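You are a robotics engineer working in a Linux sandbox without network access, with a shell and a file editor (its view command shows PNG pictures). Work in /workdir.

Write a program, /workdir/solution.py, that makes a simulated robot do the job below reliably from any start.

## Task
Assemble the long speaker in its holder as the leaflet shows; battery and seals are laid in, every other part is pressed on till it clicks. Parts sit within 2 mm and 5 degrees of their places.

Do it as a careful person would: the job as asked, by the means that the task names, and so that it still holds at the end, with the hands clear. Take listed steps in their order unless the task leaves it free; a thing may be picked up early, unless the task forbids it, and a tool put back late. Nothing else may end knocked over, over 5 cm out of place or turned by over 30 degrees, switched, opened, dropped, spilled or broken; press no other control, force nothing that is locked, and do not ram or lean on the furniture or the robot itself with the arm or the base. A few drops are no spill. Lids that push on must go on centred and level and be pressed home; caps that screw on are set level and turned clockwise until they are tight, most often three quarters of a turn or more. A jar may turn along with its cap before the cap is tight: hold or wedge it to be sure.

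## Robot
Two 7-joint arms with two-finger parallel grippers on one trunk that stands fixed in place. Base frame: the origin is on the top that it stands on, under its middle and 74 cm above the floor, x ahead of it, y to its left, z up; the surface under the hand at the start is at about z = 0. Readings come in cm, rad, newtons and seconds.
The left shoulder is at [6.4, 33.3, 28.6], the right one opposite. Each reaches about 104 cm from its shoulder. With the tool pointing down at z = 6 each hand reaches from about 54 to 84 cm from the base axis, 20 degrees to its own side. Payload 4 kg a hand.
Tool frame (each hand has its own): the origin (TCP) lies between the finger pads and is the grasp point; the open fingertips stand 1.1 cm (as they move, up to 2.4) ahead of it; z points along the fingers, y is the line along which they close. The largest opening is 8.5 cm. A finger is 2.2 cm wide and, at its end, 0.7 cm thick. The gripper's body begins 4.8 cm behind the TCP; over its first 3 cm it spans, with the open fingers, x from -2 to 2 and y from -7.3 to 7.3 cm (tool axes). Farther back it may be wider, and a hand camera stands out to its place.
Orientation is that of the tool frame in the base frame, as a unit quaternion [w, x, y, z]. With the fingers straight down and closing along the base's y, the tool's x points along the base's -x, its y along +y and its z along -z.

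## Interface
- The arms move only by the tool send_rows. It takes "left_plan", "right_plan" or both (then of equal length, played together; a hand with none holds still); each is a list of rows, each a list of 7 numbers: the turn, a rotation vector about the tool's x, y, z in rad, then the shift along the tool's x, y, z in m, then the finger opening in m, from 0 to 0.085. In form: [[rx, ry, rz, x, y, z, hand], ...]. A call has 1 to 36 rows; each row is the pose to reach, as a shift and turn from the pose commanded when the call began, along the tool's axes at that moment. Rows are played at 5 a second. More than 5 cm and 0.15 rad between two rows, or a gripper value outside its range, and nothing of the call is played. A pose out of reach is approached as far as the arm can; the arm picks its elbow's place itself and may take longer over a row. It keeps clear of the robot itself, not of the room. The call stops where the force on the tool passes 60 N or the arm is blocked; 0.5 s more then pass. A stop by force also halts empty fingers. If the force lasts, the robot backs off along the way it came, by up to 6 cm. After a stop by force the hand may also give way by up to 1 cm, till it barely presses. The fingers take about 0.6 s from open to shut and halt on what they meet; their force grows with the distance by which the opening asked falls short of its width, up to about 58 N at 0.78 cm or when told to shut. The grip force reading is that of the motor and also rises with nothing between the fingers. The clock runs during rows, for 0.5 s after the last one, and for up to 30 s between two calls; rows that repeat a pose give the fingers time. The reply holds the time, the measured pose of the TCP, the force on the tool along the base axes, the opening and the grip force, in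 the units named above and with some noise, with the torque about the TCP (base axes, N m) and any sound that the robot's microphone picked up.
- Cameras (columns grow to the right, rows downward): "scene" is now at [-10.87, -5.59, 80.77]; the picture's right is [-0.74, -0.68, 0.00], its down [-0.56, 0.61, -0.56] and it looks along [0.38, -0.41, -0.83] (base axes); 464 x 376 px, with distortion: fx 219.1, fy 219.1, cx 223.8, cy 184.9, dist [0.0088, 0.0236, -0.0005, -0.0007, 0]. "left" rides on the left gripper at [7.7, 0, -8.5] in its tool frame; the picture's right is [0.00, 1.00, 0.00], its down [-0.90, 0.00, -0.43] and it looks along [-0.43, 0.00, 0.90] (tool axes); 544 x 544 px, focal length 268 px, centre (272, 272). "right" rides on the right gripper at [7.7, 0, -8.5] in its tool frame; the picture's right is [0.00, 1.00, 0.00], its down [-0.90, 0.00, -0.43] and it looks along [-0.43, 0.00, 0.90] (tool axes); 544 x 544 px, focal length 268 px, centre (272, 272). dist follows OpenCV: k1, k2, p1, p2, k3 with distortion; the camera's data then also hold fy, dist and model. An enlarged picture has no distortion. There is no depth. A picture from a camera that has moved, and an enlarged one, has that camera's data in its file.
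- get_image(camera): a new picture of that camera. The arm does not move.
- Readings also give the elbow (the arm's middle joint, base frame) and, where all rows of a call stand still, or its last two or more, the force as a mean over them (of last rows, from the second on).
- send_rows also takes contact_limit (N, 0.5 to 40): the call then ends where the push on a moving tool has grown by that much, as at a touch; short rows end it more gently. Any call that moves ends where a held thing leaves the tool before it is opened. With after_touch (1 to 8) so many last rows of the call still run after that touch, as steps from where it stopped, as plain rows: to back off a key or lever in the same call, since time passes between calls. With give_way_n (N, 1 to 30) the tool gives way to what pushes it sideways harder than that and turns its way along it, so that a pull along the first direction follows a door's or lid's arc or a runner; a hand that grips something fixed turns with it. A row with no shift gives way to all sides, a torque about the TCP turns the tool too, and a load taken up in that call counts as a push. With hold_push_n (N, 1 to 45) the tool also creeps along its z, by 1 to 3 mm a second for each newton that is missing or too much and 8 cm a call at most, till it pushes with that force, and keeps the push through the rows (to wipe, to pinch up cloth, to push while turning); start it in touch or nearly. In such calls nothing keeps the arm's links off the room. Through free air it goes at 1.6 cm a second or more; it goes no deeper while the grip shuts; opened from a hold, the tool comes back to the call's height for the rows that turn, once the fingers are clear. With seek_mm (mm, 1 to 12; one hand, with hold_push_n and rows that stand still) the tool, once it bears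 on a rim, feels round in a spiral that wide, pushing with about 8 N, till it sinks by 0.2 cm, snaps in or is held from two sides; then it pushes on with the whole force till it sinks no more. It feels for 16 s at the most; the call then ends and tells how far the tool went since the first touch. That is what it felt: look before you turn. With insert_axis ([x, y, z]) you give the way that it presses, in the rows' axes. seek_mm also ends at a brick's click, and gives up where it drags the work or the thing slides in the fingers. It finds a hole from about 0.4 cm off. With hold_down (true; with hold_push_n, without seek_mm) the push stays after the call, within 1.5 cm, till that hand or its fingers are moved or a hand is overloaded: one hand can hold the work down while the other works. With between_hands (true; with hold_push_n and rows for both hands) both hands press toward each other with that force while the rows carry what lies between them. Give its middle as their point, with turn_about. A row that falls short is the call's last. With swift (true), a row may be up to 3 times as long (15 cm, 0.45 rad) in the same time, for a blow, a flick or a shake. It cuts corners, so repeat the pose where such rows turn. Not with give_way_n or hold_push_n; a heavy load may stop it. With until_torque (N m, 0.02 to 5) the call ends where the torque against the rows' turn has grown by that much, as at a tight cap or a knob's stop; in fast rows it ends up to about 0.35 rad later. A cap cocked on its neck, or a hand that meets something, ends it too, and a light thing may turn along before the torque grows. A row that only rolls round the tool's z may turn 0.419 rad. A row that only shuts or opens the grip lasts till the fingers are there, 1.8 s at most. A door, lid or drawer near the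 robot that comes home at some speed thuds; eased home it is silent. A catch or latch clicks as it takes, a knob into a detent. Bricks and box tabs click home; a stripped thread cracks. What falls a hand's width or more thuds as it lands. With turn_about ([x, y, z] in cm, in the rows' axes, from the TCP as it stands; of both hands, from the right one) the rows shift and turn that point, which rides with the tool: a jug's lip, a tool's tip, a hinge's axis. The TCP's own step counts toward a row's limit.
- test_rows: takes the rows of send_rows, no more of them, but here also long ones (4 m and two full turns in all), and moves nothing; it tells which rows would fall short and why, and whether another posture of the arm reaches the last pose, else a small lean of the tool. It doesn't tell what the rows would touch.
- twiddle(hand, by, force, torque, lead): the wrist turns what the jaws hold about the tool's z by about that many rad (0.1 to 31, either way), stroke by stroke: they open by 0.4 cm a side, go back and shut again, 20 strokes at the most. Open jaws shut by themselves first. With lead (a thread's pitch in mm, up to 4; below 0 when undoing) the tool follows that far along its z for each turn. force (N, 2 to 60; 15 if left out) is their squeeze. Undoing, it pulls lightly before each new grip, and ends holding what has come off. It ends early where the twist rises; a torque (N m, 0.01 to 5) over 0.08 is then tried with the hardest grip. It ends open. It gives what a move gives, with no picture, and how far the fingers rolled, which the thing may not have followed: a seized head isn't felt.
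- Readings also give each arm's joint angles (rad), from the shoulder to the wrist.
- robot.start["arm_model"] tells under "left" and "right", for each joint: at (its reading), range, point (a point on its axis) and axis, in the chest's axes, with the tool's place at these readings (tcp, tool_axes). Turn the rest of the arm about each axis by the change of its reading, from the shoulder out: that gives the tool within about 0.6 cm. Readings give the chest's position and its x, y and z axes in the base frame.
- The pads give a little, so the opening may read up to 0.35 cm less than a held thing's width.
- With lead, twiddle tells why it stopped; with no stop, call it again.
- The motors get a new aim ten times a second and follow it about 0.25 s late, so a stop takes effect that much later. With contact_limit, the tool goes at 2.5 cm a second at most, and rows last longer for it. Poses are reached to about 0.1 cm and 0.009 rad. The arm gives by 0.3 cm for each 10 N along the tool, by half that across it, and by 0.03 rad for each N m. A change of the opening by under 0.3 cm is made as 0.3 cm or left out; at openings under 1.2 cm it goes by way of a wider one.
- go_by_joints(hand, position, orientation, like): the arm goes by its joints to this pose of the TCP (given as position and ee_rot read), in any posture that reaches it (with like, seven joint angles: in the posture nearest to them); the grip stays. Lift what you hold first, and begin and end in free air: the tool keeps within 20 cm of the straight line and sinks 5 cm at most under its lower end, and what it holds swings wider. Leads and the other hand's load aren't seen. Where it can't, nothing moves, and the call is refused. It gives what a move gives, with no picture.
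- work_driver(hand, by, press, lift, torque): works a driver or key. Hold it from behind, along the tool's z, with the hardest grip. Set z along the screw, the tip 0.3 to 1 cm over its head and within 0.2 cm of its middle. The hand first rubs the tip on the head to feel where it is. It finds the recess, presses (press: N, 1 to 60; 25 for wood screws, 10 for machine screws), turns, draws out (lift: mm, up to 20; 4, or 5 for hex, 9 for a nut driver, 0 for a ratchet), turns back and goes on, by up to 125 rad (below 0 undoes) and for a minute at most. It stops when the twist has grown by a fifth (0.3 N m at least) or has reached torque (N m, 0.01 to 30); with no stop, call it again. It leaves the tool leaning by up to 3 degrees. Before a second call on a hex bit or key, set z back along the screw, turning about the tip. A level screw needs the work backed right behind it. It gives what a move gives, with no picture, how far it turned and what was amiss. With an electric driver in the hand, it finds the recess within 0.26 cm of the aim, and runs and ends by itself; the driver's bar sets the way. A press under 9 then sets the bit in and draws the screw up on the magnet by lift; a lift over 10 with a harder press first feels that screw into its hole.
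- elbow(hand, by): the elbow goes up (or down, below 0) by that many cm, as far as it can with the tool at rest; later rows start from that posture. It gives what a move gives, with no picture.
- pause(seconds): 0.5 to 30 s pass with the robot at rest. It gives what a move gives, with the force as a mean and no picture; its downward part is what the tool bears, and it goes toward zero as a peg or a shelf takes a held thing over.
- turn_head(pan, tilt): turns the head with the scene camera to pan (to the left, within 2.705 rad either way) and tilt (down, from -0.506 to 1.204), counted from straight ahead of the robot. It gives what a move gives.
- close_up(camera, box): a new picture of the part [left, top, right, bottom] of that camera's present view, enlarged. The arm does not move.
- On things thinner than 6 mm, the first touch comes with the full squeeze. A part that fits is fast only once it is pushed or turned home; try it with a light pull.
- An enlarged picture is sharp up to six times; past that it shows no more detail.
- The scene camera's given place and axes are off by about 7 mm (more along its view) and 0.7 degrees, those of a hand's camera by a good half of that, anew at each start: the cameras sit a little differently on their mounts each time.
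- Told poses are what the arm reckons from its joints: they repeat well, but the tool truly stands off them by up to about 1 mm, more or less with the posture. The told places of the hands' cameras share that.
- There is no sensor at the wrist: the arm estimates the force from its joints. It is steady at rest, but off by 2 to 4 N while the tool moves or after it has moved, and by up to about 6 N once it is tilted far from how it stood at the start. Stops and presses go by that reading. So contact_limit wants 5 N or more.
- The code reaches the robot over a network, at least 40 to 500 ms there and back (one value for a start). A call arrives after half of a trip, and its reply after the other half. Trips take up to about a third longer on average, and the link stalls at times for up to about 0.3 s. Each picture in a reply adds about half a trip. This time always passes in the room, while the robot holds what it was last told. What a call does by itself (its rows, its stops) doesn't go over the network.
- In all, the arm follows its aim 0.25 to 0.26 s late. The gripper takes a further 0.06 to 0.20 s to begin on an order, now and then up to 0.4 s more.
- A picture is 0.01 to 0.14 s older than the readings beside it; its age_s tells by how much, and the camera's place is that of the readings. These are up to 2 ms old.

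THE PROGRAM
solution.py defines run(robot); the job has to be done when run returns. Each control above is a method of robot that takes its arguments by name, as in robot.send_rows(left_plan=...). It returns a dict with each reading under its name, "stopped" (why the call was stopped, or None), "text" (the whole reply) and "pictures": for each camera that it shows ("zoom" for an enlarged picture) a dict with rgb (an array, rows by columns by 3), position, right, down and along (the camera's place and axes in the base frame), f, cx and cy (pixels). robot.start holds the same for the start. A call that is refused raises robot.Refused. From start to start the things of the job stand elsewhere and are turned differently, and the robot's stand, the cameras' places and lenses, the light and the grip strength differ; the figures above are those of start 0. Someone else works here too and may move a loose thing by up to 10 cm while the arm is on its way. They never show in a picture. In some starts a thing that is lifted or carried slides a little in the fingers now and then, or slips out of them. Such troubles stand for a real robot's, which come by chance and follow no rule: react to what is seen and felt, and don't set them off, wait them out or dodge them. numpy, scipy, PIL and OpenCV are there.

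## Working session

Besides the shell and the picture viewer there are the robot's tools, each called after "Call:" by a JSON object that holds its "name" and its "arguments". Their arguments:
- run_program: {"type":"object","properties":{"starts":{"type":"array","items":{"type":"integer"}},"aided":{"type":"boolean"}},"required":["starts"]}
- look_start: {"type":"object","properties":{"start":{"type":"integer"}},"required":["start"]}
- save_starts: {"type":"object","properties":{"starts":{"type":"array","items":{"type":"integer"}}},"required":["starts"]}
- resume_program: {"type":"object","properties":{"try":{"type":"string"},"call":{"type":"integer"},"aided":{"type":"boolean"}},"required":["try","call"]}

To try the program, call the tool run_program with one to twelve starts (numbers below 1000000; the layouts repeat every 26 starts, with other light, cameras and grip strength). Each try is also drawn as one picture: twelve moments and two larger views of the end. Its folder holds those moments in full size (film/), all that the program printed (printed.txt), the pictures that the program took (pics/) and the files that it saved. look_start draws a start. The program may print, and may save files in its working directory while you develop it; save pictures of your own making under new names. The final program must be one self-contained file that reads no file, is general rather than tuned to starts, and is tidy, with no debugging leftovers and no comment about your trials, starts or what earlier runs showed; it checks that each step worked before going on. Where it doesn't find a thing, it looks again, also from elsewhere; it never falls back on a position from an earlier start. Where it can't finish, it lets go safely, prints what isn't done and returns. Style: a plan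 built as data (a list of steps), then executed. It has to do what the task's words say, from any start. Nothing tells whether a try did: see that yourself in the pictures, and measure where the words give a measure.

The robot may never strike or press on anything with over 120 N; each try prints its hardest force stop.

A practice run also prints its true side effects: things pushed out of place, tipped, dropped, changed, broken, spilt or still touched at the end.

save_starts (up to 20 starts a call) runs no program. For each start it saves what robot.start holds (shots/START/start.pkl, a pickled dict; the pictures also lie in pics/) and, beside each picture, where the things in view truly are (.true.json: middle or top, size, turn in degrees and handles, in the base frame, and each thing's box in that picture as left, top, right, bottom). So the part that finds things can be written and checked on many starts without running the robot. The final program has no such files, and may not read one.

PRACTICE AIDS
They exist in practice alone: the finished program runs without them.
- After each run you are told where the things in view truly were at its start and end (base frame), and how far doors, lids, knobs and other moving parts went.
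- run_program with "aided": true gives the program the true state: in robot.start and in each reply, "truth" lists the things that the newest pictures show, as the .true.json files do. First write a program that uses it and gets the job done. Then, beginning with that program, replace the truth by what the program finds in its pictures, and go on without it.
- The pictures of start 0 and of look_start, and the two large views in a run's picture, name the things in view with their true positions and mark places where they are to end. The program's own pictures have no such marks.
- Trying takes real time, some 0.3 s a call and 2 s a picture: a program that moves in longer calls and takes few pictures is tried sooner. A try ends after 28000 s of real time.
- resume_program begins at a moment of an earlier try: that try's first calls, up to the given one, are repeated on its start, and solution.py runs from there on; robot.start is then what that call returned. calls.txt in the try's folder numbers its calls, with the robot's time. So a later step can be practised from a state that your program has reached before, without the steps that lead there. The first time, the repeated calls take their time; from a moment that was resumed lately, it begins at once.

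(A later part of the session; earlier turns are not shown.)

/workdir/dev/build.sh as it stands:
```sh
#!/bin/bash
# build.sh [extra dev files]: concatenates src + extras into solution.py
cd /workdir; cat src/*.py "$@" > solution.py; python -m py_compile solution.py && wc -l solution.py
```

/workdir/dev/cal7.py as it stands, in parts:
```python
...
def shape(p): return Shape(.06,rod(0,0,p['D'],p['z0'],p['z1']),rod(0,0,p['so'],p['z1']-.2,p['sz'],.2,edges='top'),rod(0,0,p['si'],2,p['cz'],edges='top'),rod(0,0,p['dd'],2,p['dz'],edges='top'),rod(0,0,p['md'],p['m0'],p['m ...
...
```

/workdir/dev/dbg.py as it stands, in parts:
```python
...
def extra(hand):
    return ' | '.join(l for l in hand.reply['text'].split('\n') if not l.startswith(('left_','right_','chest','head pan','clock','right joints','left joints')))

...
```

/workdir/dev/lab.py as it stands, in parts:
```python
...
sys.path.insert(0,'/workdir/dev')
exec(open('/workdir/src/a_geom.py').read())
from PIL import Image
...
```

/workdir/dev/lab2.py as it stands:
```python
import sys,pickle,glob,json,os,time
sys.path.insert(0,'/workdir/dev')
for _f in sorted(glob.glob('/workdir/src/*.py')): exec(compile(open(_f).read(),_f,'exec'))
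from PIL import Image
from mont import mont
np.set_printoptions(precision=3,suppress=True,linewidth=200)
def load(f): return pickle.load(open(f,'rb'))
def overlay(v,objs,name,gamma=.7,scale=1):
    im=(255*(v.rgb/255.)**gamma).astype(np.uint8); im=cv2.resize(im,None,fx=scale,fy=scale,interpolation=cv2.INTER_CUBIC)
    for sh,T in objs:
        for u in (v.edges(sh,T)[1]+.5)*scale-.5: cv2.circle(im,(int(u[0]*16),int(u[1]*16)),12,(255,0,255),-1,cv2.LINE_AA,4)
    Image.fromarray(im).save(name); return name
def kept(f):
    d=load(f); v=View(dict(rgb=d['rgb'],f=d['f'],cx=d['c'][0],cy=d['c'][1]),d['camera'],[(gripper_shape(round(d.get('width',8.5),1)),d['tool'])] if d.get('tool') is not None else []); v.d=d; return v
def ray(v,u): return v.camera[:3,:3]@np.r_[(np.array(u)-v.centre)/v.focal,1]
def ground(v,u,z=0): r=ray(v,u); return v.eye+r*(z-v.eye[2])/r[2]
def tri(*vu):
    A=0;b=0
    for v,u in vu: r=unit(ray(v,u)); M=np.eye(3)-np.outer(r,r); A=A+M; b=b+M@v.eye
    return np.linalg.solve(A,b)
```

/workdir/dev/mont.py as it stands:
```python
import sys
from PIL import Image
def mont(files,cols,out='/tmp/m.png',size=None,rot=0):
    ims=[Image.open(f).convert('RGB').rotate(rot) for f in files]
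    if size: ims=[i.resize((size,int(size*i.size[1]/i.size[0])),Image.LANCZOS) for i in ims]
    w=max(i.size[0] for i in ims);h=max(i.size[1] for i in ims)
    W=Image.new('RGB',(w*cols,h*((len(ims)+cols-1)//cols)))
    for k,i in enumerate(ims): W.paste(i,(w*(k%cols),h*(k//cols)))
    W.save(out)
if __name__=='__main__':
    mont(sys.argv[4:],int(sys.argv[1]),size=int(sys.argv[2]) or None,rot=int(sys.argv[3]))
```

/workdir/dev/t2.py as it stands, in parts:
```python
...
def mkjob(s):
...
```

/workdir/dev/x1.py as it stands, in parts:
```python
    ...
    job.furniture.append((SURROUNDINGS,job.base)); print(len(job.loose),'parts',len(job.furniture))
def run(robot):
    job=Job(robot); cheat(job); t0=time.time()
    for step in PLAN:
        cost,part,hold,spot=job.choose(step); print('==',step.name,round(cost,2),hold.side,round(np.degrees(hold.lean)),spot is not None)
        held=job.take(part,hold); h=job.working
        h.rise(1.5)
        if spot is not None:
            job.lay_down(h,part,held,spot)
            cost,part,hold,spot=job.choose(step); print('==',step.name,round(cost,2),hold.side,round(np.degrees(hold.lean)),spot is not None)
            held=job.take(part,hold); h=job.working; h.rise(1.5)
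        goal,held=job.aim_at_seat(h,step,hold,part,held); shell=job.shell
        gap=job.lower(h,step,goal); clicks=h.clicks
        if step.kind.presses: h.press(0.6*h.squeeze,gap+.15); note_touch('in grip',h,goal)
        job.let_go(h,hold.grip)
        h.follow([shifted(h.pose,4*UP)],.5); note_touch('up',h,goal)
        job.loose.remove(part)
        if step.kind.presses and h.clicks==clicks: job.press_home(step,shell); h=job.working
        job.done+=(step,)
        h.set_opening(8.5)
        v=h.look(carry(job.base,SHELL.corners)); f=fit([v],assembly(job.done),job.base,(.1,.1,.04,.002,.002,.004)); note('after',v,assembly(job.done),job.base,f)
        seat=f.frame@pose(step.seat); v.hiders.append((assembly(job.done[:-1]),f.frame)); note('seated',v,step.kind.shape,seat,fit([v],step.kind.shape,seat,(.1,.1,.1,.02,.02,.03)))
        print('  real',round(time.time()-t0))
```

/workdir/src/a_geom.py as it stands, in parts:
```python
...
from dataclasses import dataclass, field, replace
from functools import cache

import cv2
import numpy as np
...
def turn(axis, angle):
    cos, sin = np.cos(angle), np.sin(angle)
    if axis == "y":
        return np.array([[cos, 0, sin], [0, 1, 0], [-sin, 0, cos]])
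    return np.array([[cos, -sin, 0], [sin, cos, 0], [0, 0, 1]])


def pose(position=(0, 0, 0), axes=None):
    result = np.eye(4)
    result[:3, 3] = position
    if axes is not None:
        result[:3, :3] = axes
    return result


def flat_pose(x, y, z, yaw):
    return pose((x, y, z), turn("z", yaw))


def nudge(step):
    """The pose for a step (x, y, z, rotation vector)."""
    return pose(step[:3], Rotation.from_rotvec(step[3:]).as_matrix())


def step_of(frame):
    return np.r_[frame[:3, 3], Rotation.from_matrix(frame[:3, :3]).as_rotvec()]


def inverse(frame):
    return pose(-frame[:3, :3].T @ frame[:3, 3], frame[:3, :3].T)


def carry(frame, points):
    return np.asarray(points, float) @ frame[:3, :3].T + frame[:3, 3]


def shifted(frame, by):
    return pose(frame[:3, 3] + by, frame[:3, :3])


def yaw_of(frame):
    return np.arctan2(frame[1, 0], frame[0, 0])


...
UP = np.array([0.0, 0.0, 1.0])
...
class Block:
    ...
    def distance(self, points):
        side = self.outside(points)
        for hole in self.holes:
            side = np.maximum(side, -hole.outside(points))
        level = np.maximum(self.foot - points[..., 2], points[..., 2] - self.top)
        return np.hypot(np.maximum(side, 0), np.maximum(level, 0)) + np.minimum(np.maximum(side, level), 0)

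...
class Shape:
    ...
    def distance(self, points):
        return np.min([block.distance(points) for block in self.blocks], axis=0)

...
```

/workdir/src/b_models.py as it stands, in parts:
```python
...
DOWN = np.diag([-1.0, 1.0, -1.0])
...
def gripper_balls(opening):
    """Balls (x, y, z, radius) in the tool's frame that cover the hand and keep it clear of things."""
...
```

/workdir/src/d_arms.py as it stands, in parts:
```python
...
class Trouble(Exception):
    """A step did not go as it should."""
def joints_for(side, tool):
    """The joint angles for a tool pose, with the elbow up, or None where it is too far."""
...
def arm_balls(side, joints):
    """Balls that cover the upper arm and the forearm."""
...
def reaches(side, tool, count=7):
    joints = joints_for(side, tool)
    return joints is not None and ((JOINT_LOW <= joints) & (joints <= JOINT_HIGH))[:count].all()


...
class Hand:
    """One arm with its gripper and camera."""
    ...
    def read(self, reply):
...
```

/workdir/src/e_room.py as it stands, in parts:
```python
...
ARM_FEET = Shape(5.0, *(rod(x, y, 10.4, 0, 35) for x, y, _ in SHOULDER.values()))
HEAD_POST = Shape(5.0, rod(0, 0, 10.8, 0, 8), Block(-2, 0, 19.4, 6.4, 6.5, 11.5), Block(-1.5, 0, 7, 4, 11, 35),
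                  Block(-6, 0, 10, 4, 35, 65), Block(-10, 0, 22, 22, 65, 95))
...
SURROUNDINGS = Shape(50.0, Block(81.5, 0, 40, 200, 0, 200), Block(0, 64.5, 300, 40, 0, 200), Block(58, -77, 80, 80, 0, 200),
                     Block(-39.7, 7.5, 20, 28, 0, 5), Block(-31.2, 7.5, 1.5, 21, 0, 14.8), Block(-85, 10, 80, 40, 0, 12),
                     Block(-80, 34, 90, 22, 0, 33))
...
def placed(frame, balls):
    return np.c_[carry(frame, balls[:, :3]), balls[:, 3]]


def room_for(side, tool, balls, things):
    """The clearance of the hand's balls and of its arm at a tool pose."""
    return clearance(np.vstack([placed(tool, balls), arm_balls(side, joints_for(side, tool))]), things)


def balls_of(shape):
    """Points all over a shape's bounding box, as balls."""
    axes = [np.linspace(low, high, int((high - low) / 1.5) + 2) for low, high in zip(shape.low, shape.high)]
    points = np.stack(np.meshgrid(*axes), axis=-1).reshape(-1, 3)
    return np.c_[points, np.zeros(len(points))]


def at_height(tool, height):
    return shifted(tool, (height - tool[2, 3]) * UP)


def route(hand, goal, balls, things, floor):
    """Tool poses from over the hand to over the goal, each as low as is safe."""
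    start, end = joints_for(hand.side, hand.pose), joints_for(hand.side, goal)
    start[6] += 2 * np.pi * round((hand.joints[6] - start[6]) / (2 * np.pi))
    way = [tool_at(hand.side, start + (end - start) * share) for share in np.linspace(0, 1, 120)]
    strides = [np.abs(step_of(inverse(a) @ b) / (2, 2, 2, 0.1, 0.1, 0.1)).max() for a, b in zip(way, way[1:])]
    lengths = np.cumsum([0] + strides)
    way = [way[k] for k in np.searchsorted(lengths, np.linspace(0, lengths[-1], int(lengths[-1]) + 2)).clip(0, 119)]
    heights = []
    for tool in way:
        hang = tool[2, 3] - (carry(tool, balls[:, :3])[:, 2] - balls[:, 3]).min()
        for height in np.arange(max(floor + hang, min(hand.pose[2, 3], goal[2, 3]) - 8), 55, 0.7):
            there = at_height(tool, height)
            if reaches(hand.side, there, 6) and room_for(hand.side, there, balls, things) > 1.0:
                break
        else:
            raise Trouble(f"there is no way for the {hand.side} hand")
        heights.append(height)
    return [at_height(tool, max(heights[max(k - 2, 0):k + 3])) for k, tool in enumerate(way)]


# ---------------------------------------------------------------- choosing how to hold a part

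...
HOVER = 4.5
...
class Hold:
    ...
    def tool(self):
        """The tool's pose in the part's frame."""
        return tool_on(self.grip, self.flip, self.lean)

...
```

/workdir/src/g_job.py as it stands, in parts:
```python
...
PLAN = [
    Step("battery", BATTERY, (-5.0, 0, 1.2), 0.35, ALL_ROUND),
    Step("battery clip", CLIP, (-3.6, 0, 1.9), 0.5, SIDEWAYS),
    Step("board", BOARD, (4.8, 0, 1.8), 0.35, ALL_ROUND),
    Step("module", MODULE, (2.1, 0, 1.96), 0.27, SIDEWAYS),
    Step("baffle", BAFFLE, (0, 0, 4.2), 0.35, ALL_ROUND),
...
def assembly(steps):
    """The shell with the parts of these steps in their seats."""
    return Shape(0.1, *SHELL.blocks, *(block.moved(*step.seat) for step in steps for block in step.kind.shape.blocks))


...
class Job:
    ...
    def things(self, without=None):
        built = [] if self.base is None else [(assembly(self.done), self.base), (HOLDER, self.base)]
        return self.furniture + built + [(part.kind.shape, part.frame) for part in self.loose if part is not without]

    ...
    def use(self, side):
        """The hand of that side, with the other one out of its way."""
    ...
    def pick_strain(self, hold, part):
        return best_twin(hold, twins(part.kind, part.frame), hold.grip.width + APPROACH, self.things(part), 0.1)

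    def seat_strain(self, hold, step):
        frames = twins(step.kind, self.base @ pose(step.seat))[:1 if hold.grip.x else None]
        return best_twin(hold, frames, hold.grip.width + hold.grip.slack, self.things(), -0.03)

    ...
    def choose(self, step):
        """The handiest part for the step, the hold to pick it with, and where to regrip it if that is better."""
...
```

```bash
cd /workdir; python - <<'EOF'
s=open('src/e_room.py').read()
a=s.index('def route('); b=s.index('# ---------------------------------------------------------------- choosing how')
s=s[:a]+'''def lowest_safe(side, tool, balls, things, floor):
    """The tool pose moved up or down to the least height where it is clear of everything, if there is one."""
    hang = tool[2, 3] - (carry(tool, balls[:, :3])[:, 2] - balls[:, 3]).min()
    for height in max(floor + hang, tool[2, 3]) + 0.6 * np.arange(17) ** 1.5:
        there = at_height(tool, height)
        if reaches(side, there, 6) and room_for(side, there, balls, things) > 1.0:
            return there
    return None


def courses(hand, goal):
    """Lists of tool poses from the hand to the goal: the straight one, then ever longer ones with a bend."""
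    start, joints = hand.pose, joints_for(hand.side, goal) - joints_for(hand.side, hand.pose)
    wound = 2 * np.pi * round((hand.joints[6] - joints_for(hand.side, start)[6]) / (2 * np.pi))
    spin = joints[0] - joints[6] + wound
    spin += (yaw_of(goal) - yaw_of(start) - spin + np.pi) % (2 * np.pi) - np.pi
    tilt = step_of(inverse(start) @ pose(start[:3, 3], turn("z", -spin) @ goal[:3, :3]))
    height = min(start[2, 3], goal[2, 3]) - 8
    first, last = np.r_[start[:2, 3], 0], np.r_[goal[:2, 3], 1]
    strides = np.array([2, 2, 0.1 / max(abs(spin), np.linalg.norm(tilt), 0.01)])

    def through(*stops):
        marks = [a + (b - a) * share for a, b in zip(stops, stops[1:])
                 for share in np.linspace(0, 1, int(np.abs((b - a) / strides).max()) + 1, endpoint=False)]
        return [flat_pose(x, y, height, spin * share) @ pose(axes=start[:3, :3]) @ nudge(tilt * share)
                for x, y, share in [*marks, last]]

    yield through(first, last)
    bends = [np.array([x, y]) for x in range(12, 53, 8) for y in range(-72, 73, 8)]
    bends.sort(key=lambda bend: np.linalg.norm(bend - first[:2]) ** 2 + np.linalg.norm(bend - last[:2]) ** 2)
    for bend in bends[:50]:
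        yield through(first, np.r_[bend, 0.5], last)
        yield through(first, np.r_[bend, 0], np.r_[bend, 1], last)


def route(hand, goal, balls, things, floor):
    """Tool poses from over the hand to over the goal, each as low as is safe."""
    for course in courses(hand, goal):
        way = list(takewhile(lambda tool: tool is not None,
                             (lowest_safe(hand.side, tool, balls, things, floor) for tool in course)))
        if len(way) == len(course):
            return [at_height(tool, max(near[2, 3] for near in way[max(k - 2, 0):k + 3])) for k, tool in enumerate(way)]
    raise Trouble(f"there is no way for the {hand.side} hand")


'''+s[b:]
open('src/e_room.py','w').write(s)
s=open('src/a_geom.py').read()
s=s.replace("from functools import cache\n","from functools import cache\nfrom itertools import takewhile\n")
open('src/a_geom.py','w').write(s)
EOF
cat > dev/t6.py <<'EOF'
from t2 import *
# offline walk through the whole job with ideal motions, to test planner + routes
def setp(h,T):
    h.reading=h.aim=T; j=joints_for(h.side,T); h.joints=j
def fake(job,log):
    def travel(hand,goal,part=None,held=None):
        balls=gripper_balls(round(hand.opening,1))
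        if part is not None: balls=np.vstack([balls,placed(held,balls_of(part.kind.shape))])
        tallest=max([o.kind.shape.high[2] for o in job.loose if o is not part],default=1.0); t=time.time()
        try:
            w=route(hand,goal,balls,job.things(part),tallest+.8)
            L=sum(np.linalg.norm(a[:2,3]-b[:2,3]) for a,b in zip(w,w[1:]))-np.linalg.norm(hand.pose[:2,3]-goal[:2,3])
            if L>1 or time.time()-t>1.5: log.append(f"[{'c' if part else 'e'}+{L:.0f} z{max(x[2,3] for x in w):.0f} {time.time()-t:.0f}s]")
        except Trouble: log.append(f"[NOWAY {'c' if part else 'e'} {hand.pose[:3,3].round()}->{goal[:3,3].round()}]")
        setp(hand,goal)
    job.travel=travel
    for h in job.hands.values(): h.mount_error=np.eye(4)
if __name__=='__main__':
  for s in map(int,sys.argv[1:]):
    job=mkjob(s)
    if job.base is None: continue
    out=[]; fake(job,out); t=time.time(); job.use('right')
    for step in PLAN:
        if any(p.kind is step.kind for p in job.loose):
            for k in range(3):
                try: c,part,hold,spot=job.choose(step)
                except Trouble: out.append('XXX'); part=[p for p in job.loose if p.kind is step.kind][0]; break
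                out.append(f"{hold.side[0]}{np.degrees(hold.lean):.0f}"+('>' if spot is not None else ''))
                h=job.use(hold.side); part.frame=job.pick_strain(hold,part)[1]; h.opening=min(hold.grip.width+2.5,8.5)
                job.travel(h,shifted(part.frame@hold.tool,HOVER*UP)); h.opening=hold.grip.width
                setp(h,shifted(part.frame@hold.tool,1.5*UP)); held=inverse(hold.tool)
                if spot is not None:
                    job.travel(h,shifted(spot@hold.tool,2.5*UP),part,held); part.frame=spot; continue
                seat=job.seat_strain(hold,step)[1]
                job.travel(h,shifted(seat@hold.tool,(max(assembly(job.done).high[2]-step.seat[2],0)+1.2)*UP),part,held); break
            job.loose.remove(part)
        else: out.append('-')
        job.done+=(step,)
    print(s,job.base[:2,3].round(),' '.join(out),round(time.time()-t),flush=True)
EOF
cd dev; (python t6.py 0 4 10 11 > /tmp/o1 2>&1 &) ; python t6.py 21 23 8 7; sleep 5; cat /tmp/o1
```

```text
21 [19. 10.] r5 r0 r0 r-15> r0 r0 r5 l0 [e+6 z19 1s] r0 [e+5 z19 1s] r5 r0 - r0 l0 [e+3 z20 0s] 46
23 [ 24. -40.] [e+3 z28 0s] l10 [e+4 z29 1s] r-15 [e+2 z19 2s] r-10 r45> [e+5 z19 0s] [NOWAY c [ 14. -37.   4.]->[ 44. -17.   5.]] l15 [e+2 z17 0s] l10 r15 [e+2 z19 4s] r-15 r-10 r-5 r-10 r5 r0 r0> l5 38
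8 [ 19. -10.] r-10> r0 [e+5 z29 0s] r0 l-5 - l0 l-5 r-10 [e+4 z19 1s] l0 [e+3 z19 0s] r15 [e+4 z19 1s] [e+21 z19 0s] [c+4 z20 0s] r5 - l10 [e+3 z16 0s] [NOWAY e [13. 59. 39.]->[  3. -11.   7.]] l0 57
7 [ 29. -50.] r20 r0 r10 r25> r0 r0 r0 r0 r0 r-5 r0 r0 - r0 30
0 [ 29. -40.] l-10 [e+4 z18 0s] l15 r0 r-5 r0 r5 r15 [e+2 z19 0s] r5 r15 [e+1 z19 0s] [c+4 z18 0s] r0 r0 r0 r0 31
4 [ 29. -40.] r30 r-5 r0 l15 [e+3 z19 1s] [c+3 z9 0s] r0 [e+1 z20 2s] r5 r0 r5 r0 r-5 r0 r0 r0 39
10 [ 29. -40.] l-10 [e+4 z18 0s] l5> r-5 [e+1 z19 1s] r-15 r-10> r-5 r0 r5 r0 r5 - - r0 r0 r0 29
11 [ 29. -40.] [NOWAY e [54. -9. 28.]->[13. 59. 39.]] r10 r-5 r-5 r-10 r0 r5 r0 r5 r0 r-5 r0 r0 l10> [e+4 z35 0s] r0 37
```

```bash
cd /workdir; python - <<'EOF'
s=open('src/e_room.py').read()
s=s.replace("def lowest_safe(side, tool, balls, things, floor):","def lowest_safe(side, tool, balls, things, floor, margin):")
s=s.replace("room_for(side, there, balls, things) > 1.0:\n            return there","room_for(side, there, balls, things) > margin:\n            return there")
s=s.replace('''    for course in courses(hand, goal):
        way = list(takewhile(lambda tool: tool is not None,
                             (lowest_safe(hand.side, tool, balls, things, floor) for tool in course)))''','''    for margin, course in product((1.0, 0.1), courses(hand, goal)):
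        way = list(takewhile(lambda tool: tool is not None,
                             (lowest_safe(hand.side, tool, balls, things, floor, margin) for tool in course)))''')
open('src/e_room.py','w').write(s)
s=open('src/a_geom.py').read()
s=s.replace("from itertools import takewhile\n","from itertools import product, takewhile\n")
open('src/a_geom.py','w').write(s)
EOF
dev/build.sh dev/dbg.py dev/x1.py
```

```text
1129 solution.py
```

Call:
{"name": "run_program", "arguments": {"starts": [0], "aided": true}}

```text
start 0: the program crashed; ended at 45 s after 18 calls; force stops 0; side effects: none; picture: runs/021_start0/film.png
truly, at the start (base frame, cm): battery pack middle [18.1, -35.7, 0.8], turned 154.0 degrees; orange seal middle [54.3, -66.3, 0.2], turned 139.0 degrees; orange seal middle [11.0, -50.4, 0.2], turned -78.0 degrees; white battery clip middle [12.6, -14.9, 0.7], turned 142.0 degrees; circuit board middle [46.4, -16.5, 2.2], turned -94.0 degrees; red wireless module middle [31.6, -17.5, 0.5], turned -157.0 degrees; black baffle middle [40.6, -36.5, 0.9], turned 77.0 degrees; bar driver middle [33.9, -59.8, 1.3], turned -93.0 degrees; bar driver middle [19.0, -45.7, 1.3], turned 37.0 degrees; silver bass disc middle [22.9, -72.0, 0.8], turned 161.0 degrees; ribbed volume knob middle [15.5, -78.4, 0.8], turned -88.0 degrees; orange power button middle [20.8, -59.7, 0.6], turned 5.0 degrees; long grille middle [42.8, -56.8, 0.8], turned -88.0 degrees; header card middle [36.5, -8.8, 7.4], turned -180.0 degrees; long divider middle [36.5, -5.6, 2.1], turned -180.0 degrees; short divider middle [43.6, 0.8, 2.1], turned -180.0 degrees
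truly, at the end (base frame, cm): battery pack middle [18.1, -35.7, 0.8], turned 154.0 degrees; orange seal middle [54.3, -66.3, 0.2], turned 139.0 degrees; orange seal middle [11.0, -50.4, 0.2], turned -78.0 degrees; white battery clip middle [12.6, -14.9, 0.7], turned 142.0 degrees; circuit board middle [46.4, -16.5, 2.2], turned -94.0 degrees; red wireless module middle [31.6, -17.5, 0.5], turned -157.0 degrees; black baffle middle [40.6, -36.5, 0.9], turned 77.0 degrees; bar driver middle [33.9, -59.8, 1.3], turned -93.0 degrees; bar driver middle [19.0, -45.7, 1.3], turned 37.0 degrees; silver bass disc middle [22.9, -72.0, 0.8], turned 161.0 degrees; ribbed volume knob middle [15.5, -78.4, 0.8], turned -88.0 degrees; orange power button middle [20.8, -59.7, 0.6], turned 5.0 degrees; long grille middle [42.8, -56.8, 0.8], turned -88.0 degrees; long grey shell middle [29.0, -40.0, 2.8], turned -90.0 degrees; header card middle [36.5, -8.8, 7.4], turned -180.0 degrees; price card middle [30.0, -2.4, 2.4], turned -180.0 degrees
13 parts 4
== battery 6.35 left -10 False
Traceback (most recent call last):
  File "solution.py", line 1112, in run
    held=job.take(part,hold); h=job.working
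  File "solution.py", line 987, in take
    self.travel(hand, shifted(part.frame @ hold.tool, HOVER * UP))
    ~~~~~~~~~~~^^^^^^^^^^^^^^^^^^^^^^^^^^^^^^^^^^^^^^^^^^^^^^^^^^^
  File "solution.py", line 911, in travel
    hand.go(way[0], *way, way[-1], goal)
    ~~~~~~~^^^^^^^^^^^^^^^^^^^^^^^^^^^^^
  File "solution.py", line 597, in go
    raise Trouble(f"the {self.side} hand did not arrive: {stopped or 'it fell short'}")
<run_path>.Trouble: the left hand did not arrive: it fell short
```

View /workdir/runs/021_start0/film.png

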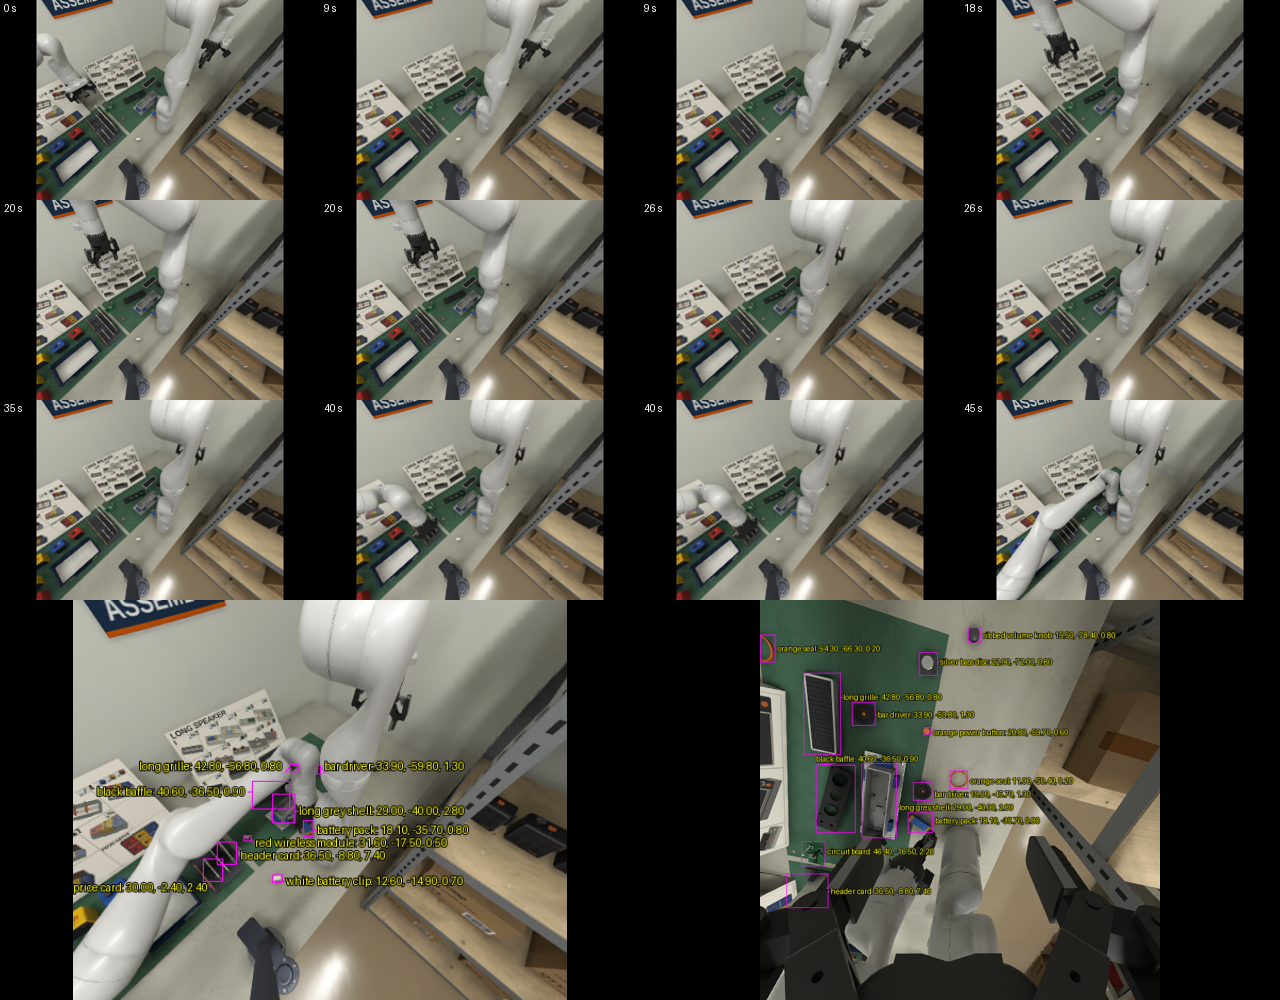

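```bash
cd /workdir; cat runs/021_start0/calls.txt; ls runs/021_start0 runs/021_start0/film
cat >> dev/dbg.py <<'EOF'
def guarded(f):
    def run(robot):
        try: f(robot)
        except Exception:
            import traceback; print(traceback.format_exc()[-700:])
            for h in HANDS: print(h.side,h.pose[:3,3],'aim',h.aim[:3,3],h.joints,h.force,h.width,extra(h)[:500])
    return run
HANDS=[]
EOF
sed -i 's/^def run(robot):/@guarded\ndef run(robot):/; s/job=Job(robot); cheat(job)/job=Job(robot); HANDS.extend(job.hands.values()); cheat(job)/' dev/x1.py
```

```text
1 1.5 s send_rows
2 9.3 s go_by_joints
3 10.6 s send_rows
4 10.9 s close_up
5 11.4 s close_up
6 11.9 s close_up
7 18.3 s go_by_joints
8 19.5 s send_rows
9 19.8 s get_image
10 20.2 s get_image
11 25.6 s go_by_joints
12 26.8 s send_rows
13 27.1 s close_up
14 27.7 s close_up
15 28.1 s close_up
16 35.0 s send_rows
17 40.2 s send_rows
18 44.5 s send_rows
runs/021_start0:
calls.txt
film
film.png
pics
printed.txt
solution.py

runs/021_start0/film:
00_0s.png
01_9s.png
02_9s.png
03_18s.png
04_20s.png
05_20s.png
06_26s.png
07_26s.png
08_35s.png
09_40s.png
10_40s.png
11_45s.png
```

```bash
cd /workdir; cat > dev/x3.py <<'EOF'

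def run(robot):
    h=Hand(robot,'left'); print(h.pose,h.joints,joints_for('left',h.pose),extra(h))
    goal=np.array([[0.885,-0.438,-0.156,15.856],[-0.432,-0.899,0.076,-34.606],[-0.174,0,-0.985,7.879],[0,0,0,1]]); goal=pose(goal[:3,3],Rotation.from_matrix(goal[:3,:3]).as_matrix())
    for g in [shifted(goal,(dx,0,dz)) for dx in (0,1,2,3,4,6) for dz in (0,-4.5)]:
        st=step_of(inverse(h.pose)@g)
        r=robot.test_rows(left_plan=[[*st[3:].tolist(),*(st[:3]/100).tolist(),.047]])
        print(g[:3,3],round(room_for('left',g,gripper_balls(4.7),[(ARM_FEET,np.eye(4))]),2),r['text'][:260])
EOF
dev/build.sh dev/dbg.py dev/x3.py
```

```text
1107 solution.py
```

Call:
{"name": "resume_program", "arguments": {"try": "021_start0", "call": 18}}

```text
start 0: the program crashed; ended at 48 s after 11 calls; force stops 0; side effects: none; picture: runs/022_start0/film.png
truly, at the start (base frame, cm): battery pack middle [18.1, -35.7, 0.8], turned 154.0 degrees; orange seal middle [54.3, -66.3, 0.2], turned 139.0 degrees; orange seal middle [11.0, -50.4, 0.2], turned -78.0 degrees; white battery clip middle [12.6, -14.9, 0.7], turned 142.0 degrees; circuit board middle [46.4, -16.5, 2.2], turned -94.0 degrees; red wireless module middle [31.6, -17.5, 0.5], turned -157.0 degrees; black baffle middle [40.6, -36.5, 0.9], turned 77.0 degrees; bar driver middle [33.9, -59.8, 1.3], turned -93.0 degrees; bar driver middle [19.0, -45.7, 1.3], turned 37.0 degrees; silver bass disc middle [22.9, -72.0, 0.8], turned 161.0 degrees; ribbed volume knob middle [15.5, -78.4, 0.8], turned -88.0 degrees; orange power button middle [20.8, -59.7, 0.6], turned 5.0 degrees; long grille middle [42.8, -56.8, 0.8], turned -88.0 degrees; header card middle [36.5, -8.8, 7.4], turned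 -180.0 degrees; long divider middle [36.5, -5.6, 2.1], turned -180.0 degrees; short divider middle [43.6, 0.8, 2.1], turned -180.0 degrees
truly, at the end (base frame, cm): battery pack middle [18.1, -35.7, 0.8], turned 154.0 degrees; orange seal middle [54.3, -66.3, 0.2], turned 139.0 degrees; orange seal middle [11.0, -50.4, 0.2], turned -78.0 degrees; white battery clip middle [12.6, -14.9, 0.7], turned 142.0 degrees; circuit board middle [46.4, -16.5, 2.2], turned -94.0 degrees; red wireless module middle [31.6, -17.5, 0.5], turned -157.0 degrees; black baffle middle [40.6, -36.5, 0.9], turned 77.0 degrees; bar driver middle [33.9, -59.8, 1.3], turned -93.0 degrees; bar driver middle [19.0, -45.7, 1.3], turned 37.0 degrees; silver bass disc middle [22.9, -72.0, 0.8], turned 161.0 degrees; ribbed volume knob middle [15.5, -78.4, 0.8], turned -88.0 degrees; orange power button middle [20.8, -59.7, 0.6], turned 5.0 degrees; long grille middle [42.8, -56.8, 0.8], turned -88.0 degrees; long grey shell middle [29.0, -40.0, 2.8], turned -90.0 degrees; header card middle [36.5, -8.8, 7.4], turned -180.0 degrees; price card middle [30.0, -2.4, 2.4], turned -180.0 degrees
[[  0.888  -0.431  -0.161  15.97 ]
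 [ -0.424  -0.903   0.075 -34.03 ]
 [ -0.177   0.001  -0.984   6.64 ]
 [  0.      0.      0.      1.   ]] [-1.23   1.316 -0.73   0.459  0.548  1.56  -1.079] [-1.359  1.247  0.     0.479 -0.142  1.524 -0.899] left hand out of reach, approached as far as the arm can: row 17 (row 17: the arm would meet the robot's body; short by 0.5 cm and 0.0 rad)
[ 15.856 -34.606   7.879] 2.0 left hand would fall short: row 1 (row 1: the arm would meet the robot's body; short by 1.4 cm and 0.017 rad; no clear posture reaches the last pose from here; it does with the tool turned by [-0.227, 0.122, 0.052] rad about the base axes)
[ 15.856 -34.606   3.379] 2.0 left hand would fall short: row 1 (row 1: the arm would meet the robot's body; short by 3.2 cm and 0.017 rad; no clear posture reaches the last pose from here; it does with the tool turned by [-0.227, 0.122, 0.052] rad about the base axes)
[ 16.856 -34.606   7.879] 2.98 every row is in reach
[ 16.856 -34.606   3.379] 2.98 every row is in reach
[ 17.856 -34.606   7.879] 3.0 every row is in reach
[ 17.856 -34.606   3.379] 3.0 every row is in reach
[ 18.856 -34.606   7.879] 3.0 every row is in reach
[ 18.856 -34.606   3.379] 3.0 every row is in reach
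[ 19.856 -34.606   7.879] 3.0 every row is in reach
[ 19.856 -34.606   3.379] 3.0 every row is in reach
Traceback (most recent call last):
  File "solution.py", line 1107, in run
    print(g[:3,3],round(room_for('left',g,gripper_balls(4.7),[(ARM_FEET,np.eye(4))]),2),r['text'][:260])
                        ~~~~~~~~^^^^^^^^^^^^^^^^^^^^^^^^^^^^^^^^^^^^^^^^^^^^^^^^^^^^
  File "solution.py", line 704, in room_for
    return clearance(np.vstack([placed(tool, balls), arm_balls(side, joints_for(side, tool))]), things)
                                                     ~~~~~~~~~^^^^^^^^^^^^^^^^^^^^^^^^^^^^^^
  File "solution.py", line 522, in arm_balls
    swing = turn("z", joints[0])
                      ~~~~~~^^^
TypeError: 'NoneType' object is not subscriptable
```

```bash
cd /workdir; cat > dev/x3.py <<'EOF'

def run(robot):
    job=Job(robot); job.base=flat_pose(29,-40,0,-np.pi/2); job.furniture.append((SURROUNDINGS,job.base)); job.done=tuple(PLAN[:1])
    rng=np.random.default_rng(1); out=[]; t0=time.time()
    feet=[(ARM_FEET,np.eye(4)),(HEAD_POST,np.eye(4))]
    for side in ('left','right'):
        h=job.hands[side]; h.mount_error=np.eye(4); job.use(side)
        job.travel(h,pose((32,12 if side=='left' else -20,25),turn('z',np.pi+(-.7 if side=='left' else .3))@DOWN))
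        n=0
        while n<260:
            c=np.array([(6,-33),(0,0),(6,33)][rng.choice(3,p=(.55,.35,.1))]); a=rng.uniform(-2,2); r=rng.uniform(7,20)
            tool=pose((*(c+r*np.array([np.cos(a),np.sin(a)])),2.5),turn('z',rng.uniform(-np.pi,np.pi))@DOWN@turn('y',rng.uniform(-.5,.85)))
            w=float(rng.choice([2.2,5.0]))
            if not reaches(side,tool): continue
            room=room_for(side,tool,gripper_balls(w),feet)
            if room<-1.5 or (room>=3 and rng.random()<.9): continue
            rows=[]
            for g in (shifted(tool,-0*UP),):
                st=step_of(inverse(h.pose)@g); rows.append([*st[3:].tolist(),*(st[:3]/100).tolist(),w/100])
            txt=robot.test_rows(**{side+'_plan':rows})['text']; n+=1
            out.append(dict(side=side,tool=tool,w=w,txt=txt,room=room,other=job.hands['left' if side=='right' else 'right'].joints))
        print(side,time.time()-t0)
    pickle.dump(out,open('probe.pkl','wb'))
EOF
dev/build.sh dev/dbg.py dev/x3.py
```

```text
1122 solution.py
```

Call:
{"name": "run_program", "arguments": {"starts": [0], "aided": true}}

```text
start 0: the program ran to its end; ended at 190 s after 528 calls; force stops 0; side effects: none; picture: runs/023_start0/film.png
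truly, at the start (base frame, cm): battery pack middle [18.1, -35.7, 0.8], turned 154.0 degrees; orange seal middle [54.3, -66.3, 0.2], turned 139.0 degrees; orange seal middle [11.0, -50.4, 0.2], turned -78.0 degrees; white battery clip middle [12.6, -14.9, 0.7], turned 142.0 degrees; circuit board middle [46.4, -16.5, 2.2], turned -94.0 degrees; red wireless module middle [31.6, -17.5, 0.5], turned -157.0 degrees; black baffle middle [40.6, -36.5, 0.9], turned 77.0 degrees; bar driver middle [33.9, -59.8, 1.3], turned -93.0 degrees; bar driver middle [19.0, -45.7, 1.3], turned 37.0 degrees; silver bass disc middle [22.9, -72.0, 0.8], turned 161.0 degrees; ribbed volume knob middle [15.5, -78.4, 0.8], turned -88.0 degrees; orange power button middle [20.8, -59.7, 0.6], turned 5.0 degrees; long grille middle [42.8, -56.8, 0.8], turned -88.0 degrees; header card middle [36.5, -8.8, 7.4], turned -180.0 degrees; long divider middle [36.5, -5.6, 2.1], turned -180.0 degrees; short divider middle [43.6, 0.8, 2.1], turned -180.0 degrees
truly, at the end (base frame, cm): battery pack middle [18.1, -35.7, 0.8], turned 154.0 degrees; orange seal middle [54.3, -66.3, 0.2], turned 139.0 degrees; white battery clip middle [12.6, -14.9, 0.7], turned 142.0 degrees; circuit board middle [46.4, -16.5, 2.2], turned -94.0 degrees; red wireless module middle [31.6, -17.5, 0.5], turned -157.0 degrees; black baffle middle [40.6, -36.5, 0.9], turned 77.0 degrees; bar driver middle [33.9, -59.8, 1.3], turned -93.0 degrees; bar driver middle [19.0, -45.7, 1.3], turned 37.0 degrees; orange power button middle [20.8, -59.7, 0.6], turned 5.0 degrees; long grille middle [42.8, -56.8, 0.8], turned -88.0 degrees; header card middle [36.5, -8.8, 7.4], turned -180.0 degrees; long divider middle [36.5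, -5.6, 2.1], turned -180.0 degrees; price card middle [30.0, -2.4, 2.4], turned -180.0 degrees; long grey shell middle [29.0, -40.0, 2.8], turned -90.0 degrees; short divider middle [29.4, 0.8, 2.1], turned -180.0 degrees; short divider middle [43.6, 0.8, 2.1], turned -180.0 degrees
left 89.2497787475586
right 164.89194512367249
```

```bash
cd /workdir/dev; cat > t7.py <<'EOF'
from lab2 import *
import re,collections
P=load('/workdir/runs/023_start0/probe.pkl')
C=collections.Counter(re.sub(r'-?\d+\.?\d*','#',p['txt']).replace('left','S').replace('right','S') for p in P)
for k,v in C.most_common(): print(v,k)
for p in P:
    t=p['txt']; p['res']='ok' if 'every row' in t else 'no' if 'no clear posture' in t else 'alt'
    pos=p['tool'][:2,3]; c=np.argmin([np.linalg.norm(pos-x) for x in ((6,33),(0,0),(6,-33))]); p['near']='post' if c==1 else 'own' if (c==0)==(p['side']=='left') else 'other'
for near in ('own','other','post'):
    print(near)
    for lo in np.arange(-1.5,3.1,.5):
        print('  ',lo,collections.Counter(p['res'] for p in P if p['near']==near and lo<=p['room']<lo+.5))
pickle.dump(P,open('/tmp/P.pkl','wb'))
EOF
python t7.py
```

```text
410 every row is in reach
35 S hand would fall short: row # (row #: joint # at its end (# is at the shoulder); short by # cm and # rad; another posture of the arm reaches the last pose)
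22 S hand would fall short: row # (row #: the arm would meet the robot's body; short by # cm and # rad; another posture of the arm reaches the last pose)
21 S hand would fall short: row # (row #: the arm would meet the robot's body; short by # cm and # rad; no clear posture reaches the last pose from here; it does with the tool turned by [#, #, #] rad about the base axes)
20 S hand would fall short: row # (row #: the arm would meet the robot's body; short by # cm and # rad; no clear posture reaches the last pose from here)
5 S hand would fall short: row # (row #: the arm would meet the other arm; short by # cm and # rad; no clear posture reaches the last pose from here; it does with the tool turned by [#, #, #] rad about the base axes)
2 S hand would fall short: row # (row #: joint #, # at its end (# is at the shoulder); short by # cm and # rad; another posture of the arm reaches the last pose)
2 S hand would fall short: row # (row #: joint # at its end (# is at the shoulder); short by # cm and # rad; no clear posture reaches the last pose from here; it does with the tool turned by [#, #, #] rad about the base axes)
2 S hand would fall short: row # (row #: joint # at its end (# is at the shoulder); short by # cm and # rad; no clear posture reaches the last pose from here)
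1 S hand would fall short: row # (row #: the arm would meet the other arm; short by # cm and # rad; no clear posture reaches the last pose from here)
own
   -1.5 Counter({'no': 2, 'ok': 1})
   -1.0 Counter({'no': 1})
   -0.5 Counter({'no': 2, 'alt': 2, 'ok': 1})
   0.0 Counter({'alt': 1, 'no': 1, 'ok': 1})
   0.5 Counter({'ok': 3})
   1.0 Counter({'ok': 4, 'alt': 1})
   1.5 Counter({'alt': 2, 'ok': 2})
   2.0 Counter({'ok': 4, 'alt': 2})
   2.5 Counter({'ok': 74, 'alt': 22, 'no': 1})
   3.0 Counter()
other
   -1.5 Counter({'no': 13, 'ok': 4, 'alt': 1})
   -1.0 Counter({'no': 6, 'ok': 4})
   -0.5 Counter({'ok': 9, 'no': 3})
   0.0 Counter({'ok': 10, 'no': 7, 'alt': 1})
   0.5 Counter({'ok': 5, 'alt': 2, 'no': 1})
   1.0 Counter({'ok': 8, 'no': 1})
   1.5 Counter({'ok': 14, 'alt': 3})
   2.0 Counter({'ok': 10, 'alt': 3})
   2.5 Counter({'ok': 40, 'alt': 1})
   3.0 Counter({'ok': 12})
post
   -1.5 Counter({'ok': 20, 'no': 7, 'alt': 2})
   -1.0 Counter({'ok': 10, 'alt': 2, 'no': 2})
   -0.5 Counter({'ok': 20, 'alt': 3, 'no': 2})
   0.0 Counter({'ok': 19, 'no': 2})
   0.5 Counter({'ok': 15, 'alt': 5})
   1.0 Counter({'ok': 13, 'alt': 2})
   1.5 Counter({'ok': 17, 'alt': 1})
   2.0 Counter({'ok': 18, 'alt': 1})
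   2.5 Counter({'ok': 72, 'alt': 2})
   3.0 Counter()
```

```bash
cd /workdir/dev; cat > t8.py <<'EOF'
from lab2 import *
P=load('/tmp/P.pkl')
# per failing pose: which ball is nearest and where
for near in ('other','own','post'):
  print(near)
  for p in sorted([p for p in P if p['near']==near and p['room']<1.6 or p['near']==near and p['res']=='no'],key=lambda p:-p['room']):
    if p['res']!='no' and p['room']>-.6: continue
    side=p['side']; b=np.vstack([placed(p['tool'],gripper_balls(p['w'])),arm_balls(side,joints_for(side,p['tool']))])
    d=np.minimum(ARM_FEET.distance(b[:,:3]),HEAD_POST.distance(b[:,:3]))-b[:,3]; k=d.argmin(); n=len(gripper_balls(p['w']))
    if p['res']=='no' and p['room']<-.6: continue
    print('  ',p['res'],side,round(p['room'],2),'ball',gripper_balls(p['w'])[k].round(1) if k<n else f'arm{k-n}','at',b[k,:3].round(1),'otherarm' if 'other arm' in p['txt'] else 'joint' if 'joint' in p['txt'] else '')
EOF
python t8.py
```

```text
other
   no left 1.45 ball [-0.5  4.5 -4.9  1.8] at [ 14.4 -32.4   7.3] 
   no left 0.55 ball [ 0.  -4.6 -9.5  2.6] at [ 13.5 -29.4  11.5] 
   no left 0.45 ball [ 0.5  4.5 -4.9  1.8] at [ 13.  -35.6   7.4] otherarm
   no left 0.45 ball [-0.5 -4.5 -4.9  1.8] at [ 12.7 -29.8   7.4] 
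   no left 0.32 ball [ 8.2  0.  -9.8  3.6] at [ 15.1 -33.7  14.3] 
   no left 0.26 ball [ 8.2  0.  -9.8  3.6] at [  2.8 -24.5  12.3] 
   no left 0.24 ball [0.8 3.8 1.1 0. ] at [ 11.4 -33.2   2.1] 
   no left 0.14 ball [ 8.2  0.  -9.8  3.6] at [ 13.3 -38.2  13.6] 
   no right 0.05 ball arm7 at [17.2 33.3 33. ] otherarm
   no left -0.09 ball [ 0.  -4.6 -9.5  2.6] at [ 11.5 -27.6  11.9] 
   no left -0.29 ball [ 0.5  4.5 -4.9  1.8] at [  8.6 -26.8   7.3] 
   no left -0.35 ball [ 0.  -4.6 -9.5  2.6] at [  7.8 -25.8  10.9] 
   ok left -0.68 ball arm4 at [ 4.2 -3.3 51. ] 
   ok left -0.7 ball [ 8.2  0.  -9.8  3.6] at [ 14.1 -32.6  13.9] 
   ok left -0.94 ball [ 8.2  0.  -9.8  3.6] at [  4.5 -25.3  13.2] 
   ok left -1.03 ball arm4 at [ 4.  -1.5 52.1] 
   ok left -1.13 ball arm4 at [ 3.7 -3.4 51. ] 
   ok left -1.13 ball [ 8.2  0.  -9.8  3.6] at [ 10.5 -26.8  14.5] 
   ok left -1.14 ball arm6 at [ 3.8 -4.9 38.5] 
   alt left -1.44 ball arm4 at [ 3.6 -1.2 51.6] 
own
   no right 2.93 ball arm0 at [ 19.1 -33.8  39.1] 
   no right 0.04 ball [ 8.2  0.  -9.8  3.6] at [ 12.5 -39.   15.3] joint
   no right -0.44 ball [ 8.2  0.  -9.8  3.6] at [  5.3 -24.7  15.3] joint
   no right -0.48 ball [ 0.5  4.8 -3.2  1.1] at [ 11.5 -35.    5.1] 
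   ok right -1.44 ball [  0.    0.  -16.    4.8] at [ 9.7 -4.3 14. ] 
post
   no right 0.36 ball [-0.5  3.1 -4.6  1.8] at [3.5 6.7 7.1] 
   no right 0.23 ball [ 0.   4.6 -9.5  2.6] at [ 3.8 -6.4 10. ] joint
   no left -0.23 ball arm7 at [ 15.8 -28.1  26.5] otherarm
   no right -0.39 ball [-0.5 -4.5 -4.9  1.8] at [3.  6.1 7.4] 
   ok left -0.62 ball [ 8.2  0.  -9.8  3.6] at [ 8.2 -5.1 13.7] 
   ok left -0.71 ball arm4 at [ 4.3 -1.5 52.1] 
   ok right -0.74 ball [ 0.5  3.1 -4.6  1.8] at [8.8 2.5 6.9] 
   ok left -0.75 ball [-0.5  4.5 -4.9  1.8] at [ 6.8 -4.2  7.2] 
   alt right -0.75 ball arm3 at [-10.2 -16.   63.5] joint
   ok left -0.82 ball arm3 at [ 6.1 10.1 63.9] 
   ok left -0.83 ball [ 0.   4.6 -9.5  2.6] at [ 6.2  5.  11.1] 
   ok right -0.85 ball [ 0.   4.6 -9.5  2.6] at [ 9.3 -3.8 11.8] 
   ok left -0.87 ball [ 0.  -4.6 -9.5  2.6] at [ 6.9 -4.9 12. ] 
   ok left -0.99 ball arm3 at [ 5.8  9.4 63.4] 
   ok left -0.99 ball arm4 at [ 3.9 -3.  50.5] 
   ok right -1.0 ball [-0.5 -3.1 -4.6  1.8] at [ 8.5 -1.4  7.1] 
   ok left -1.07 ball [-0.5  3.1 -4.6  1.8] at [8.4 3.5 6.9] 
   ok right -1.09 ball [ 8.2  0.  -9.8  3.6] at [ 3.2  4.2 14.1] 
   ok left -1.1 ball [ 8.2  0.  -9.8  3.6] at [10.   1.6 12.6] 
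   alt right -1.11 ball arm3 at [-12.4 -14.5  61.6] joint
   ok left -1.11 ball [ 0.  -4.6 -9.5  2.6] at [ 9.2 -0.1 11.7] 
   ok right -1.12 ball arm3 at [ 3.9  0.2 54.4] 
   ok left -1.12 ball [ 0.  -4.6 -9.5  2.6] at [ 9.  -3.9 11.4] 
   alt right -1.15 ball arm7 at [ 6.3  4.3 31.9] 
   ok right -1.16 ball [ 8.2  0.  -9.8  3.6] at [ 8.7 -4.9 13. ] 
   ok left -1.21 ball [ 0.   4.6 -9.5  2.6] at [ 9.1 -2.4 11.6] 
   ok right -1.27 ball [-0.5 -4.5 -4.9  1.8] at [ 8.2 -0.   7.1] 
   ok left -1.28 ball arm7 at [ 6.7  0.8 32.4] 
   ok left -1.29 ball [ 8.2  0.  -9.8  3.6] at [ 8.3 -5.4 11.9] 
   ok left -1.32 ball arm5 at [ 3.7 -1.2 46.3] 
   ok right -1.33 ball arm5 at [ 3.6  2.9 46.8] 
   ok right -1.41 ball [ 0.  -4.6 -9.5  2.6] at [ 8.7  3.5 12. ] 
   ok left -1.41 ball [ 8.2  0.  -9.8  3.6] at [6.7 5.4 8.7] 
   ok left -1.43 ball [ 0.   0.  -7.3  2.6] at [8.9 3.1 9.6] 
   ok left -1.43 ball [ 0.   4.6 -9.5  2.6] at [ 8.8 -2.7 12. ] 
   ok right -1.46 ball [ 0.   0.  -7.3  2.6] at [ 8.8 -3.3  9.3] 
   ok left -1.46 ball arm4 at [ 3.5 -1.  51.8] 
```

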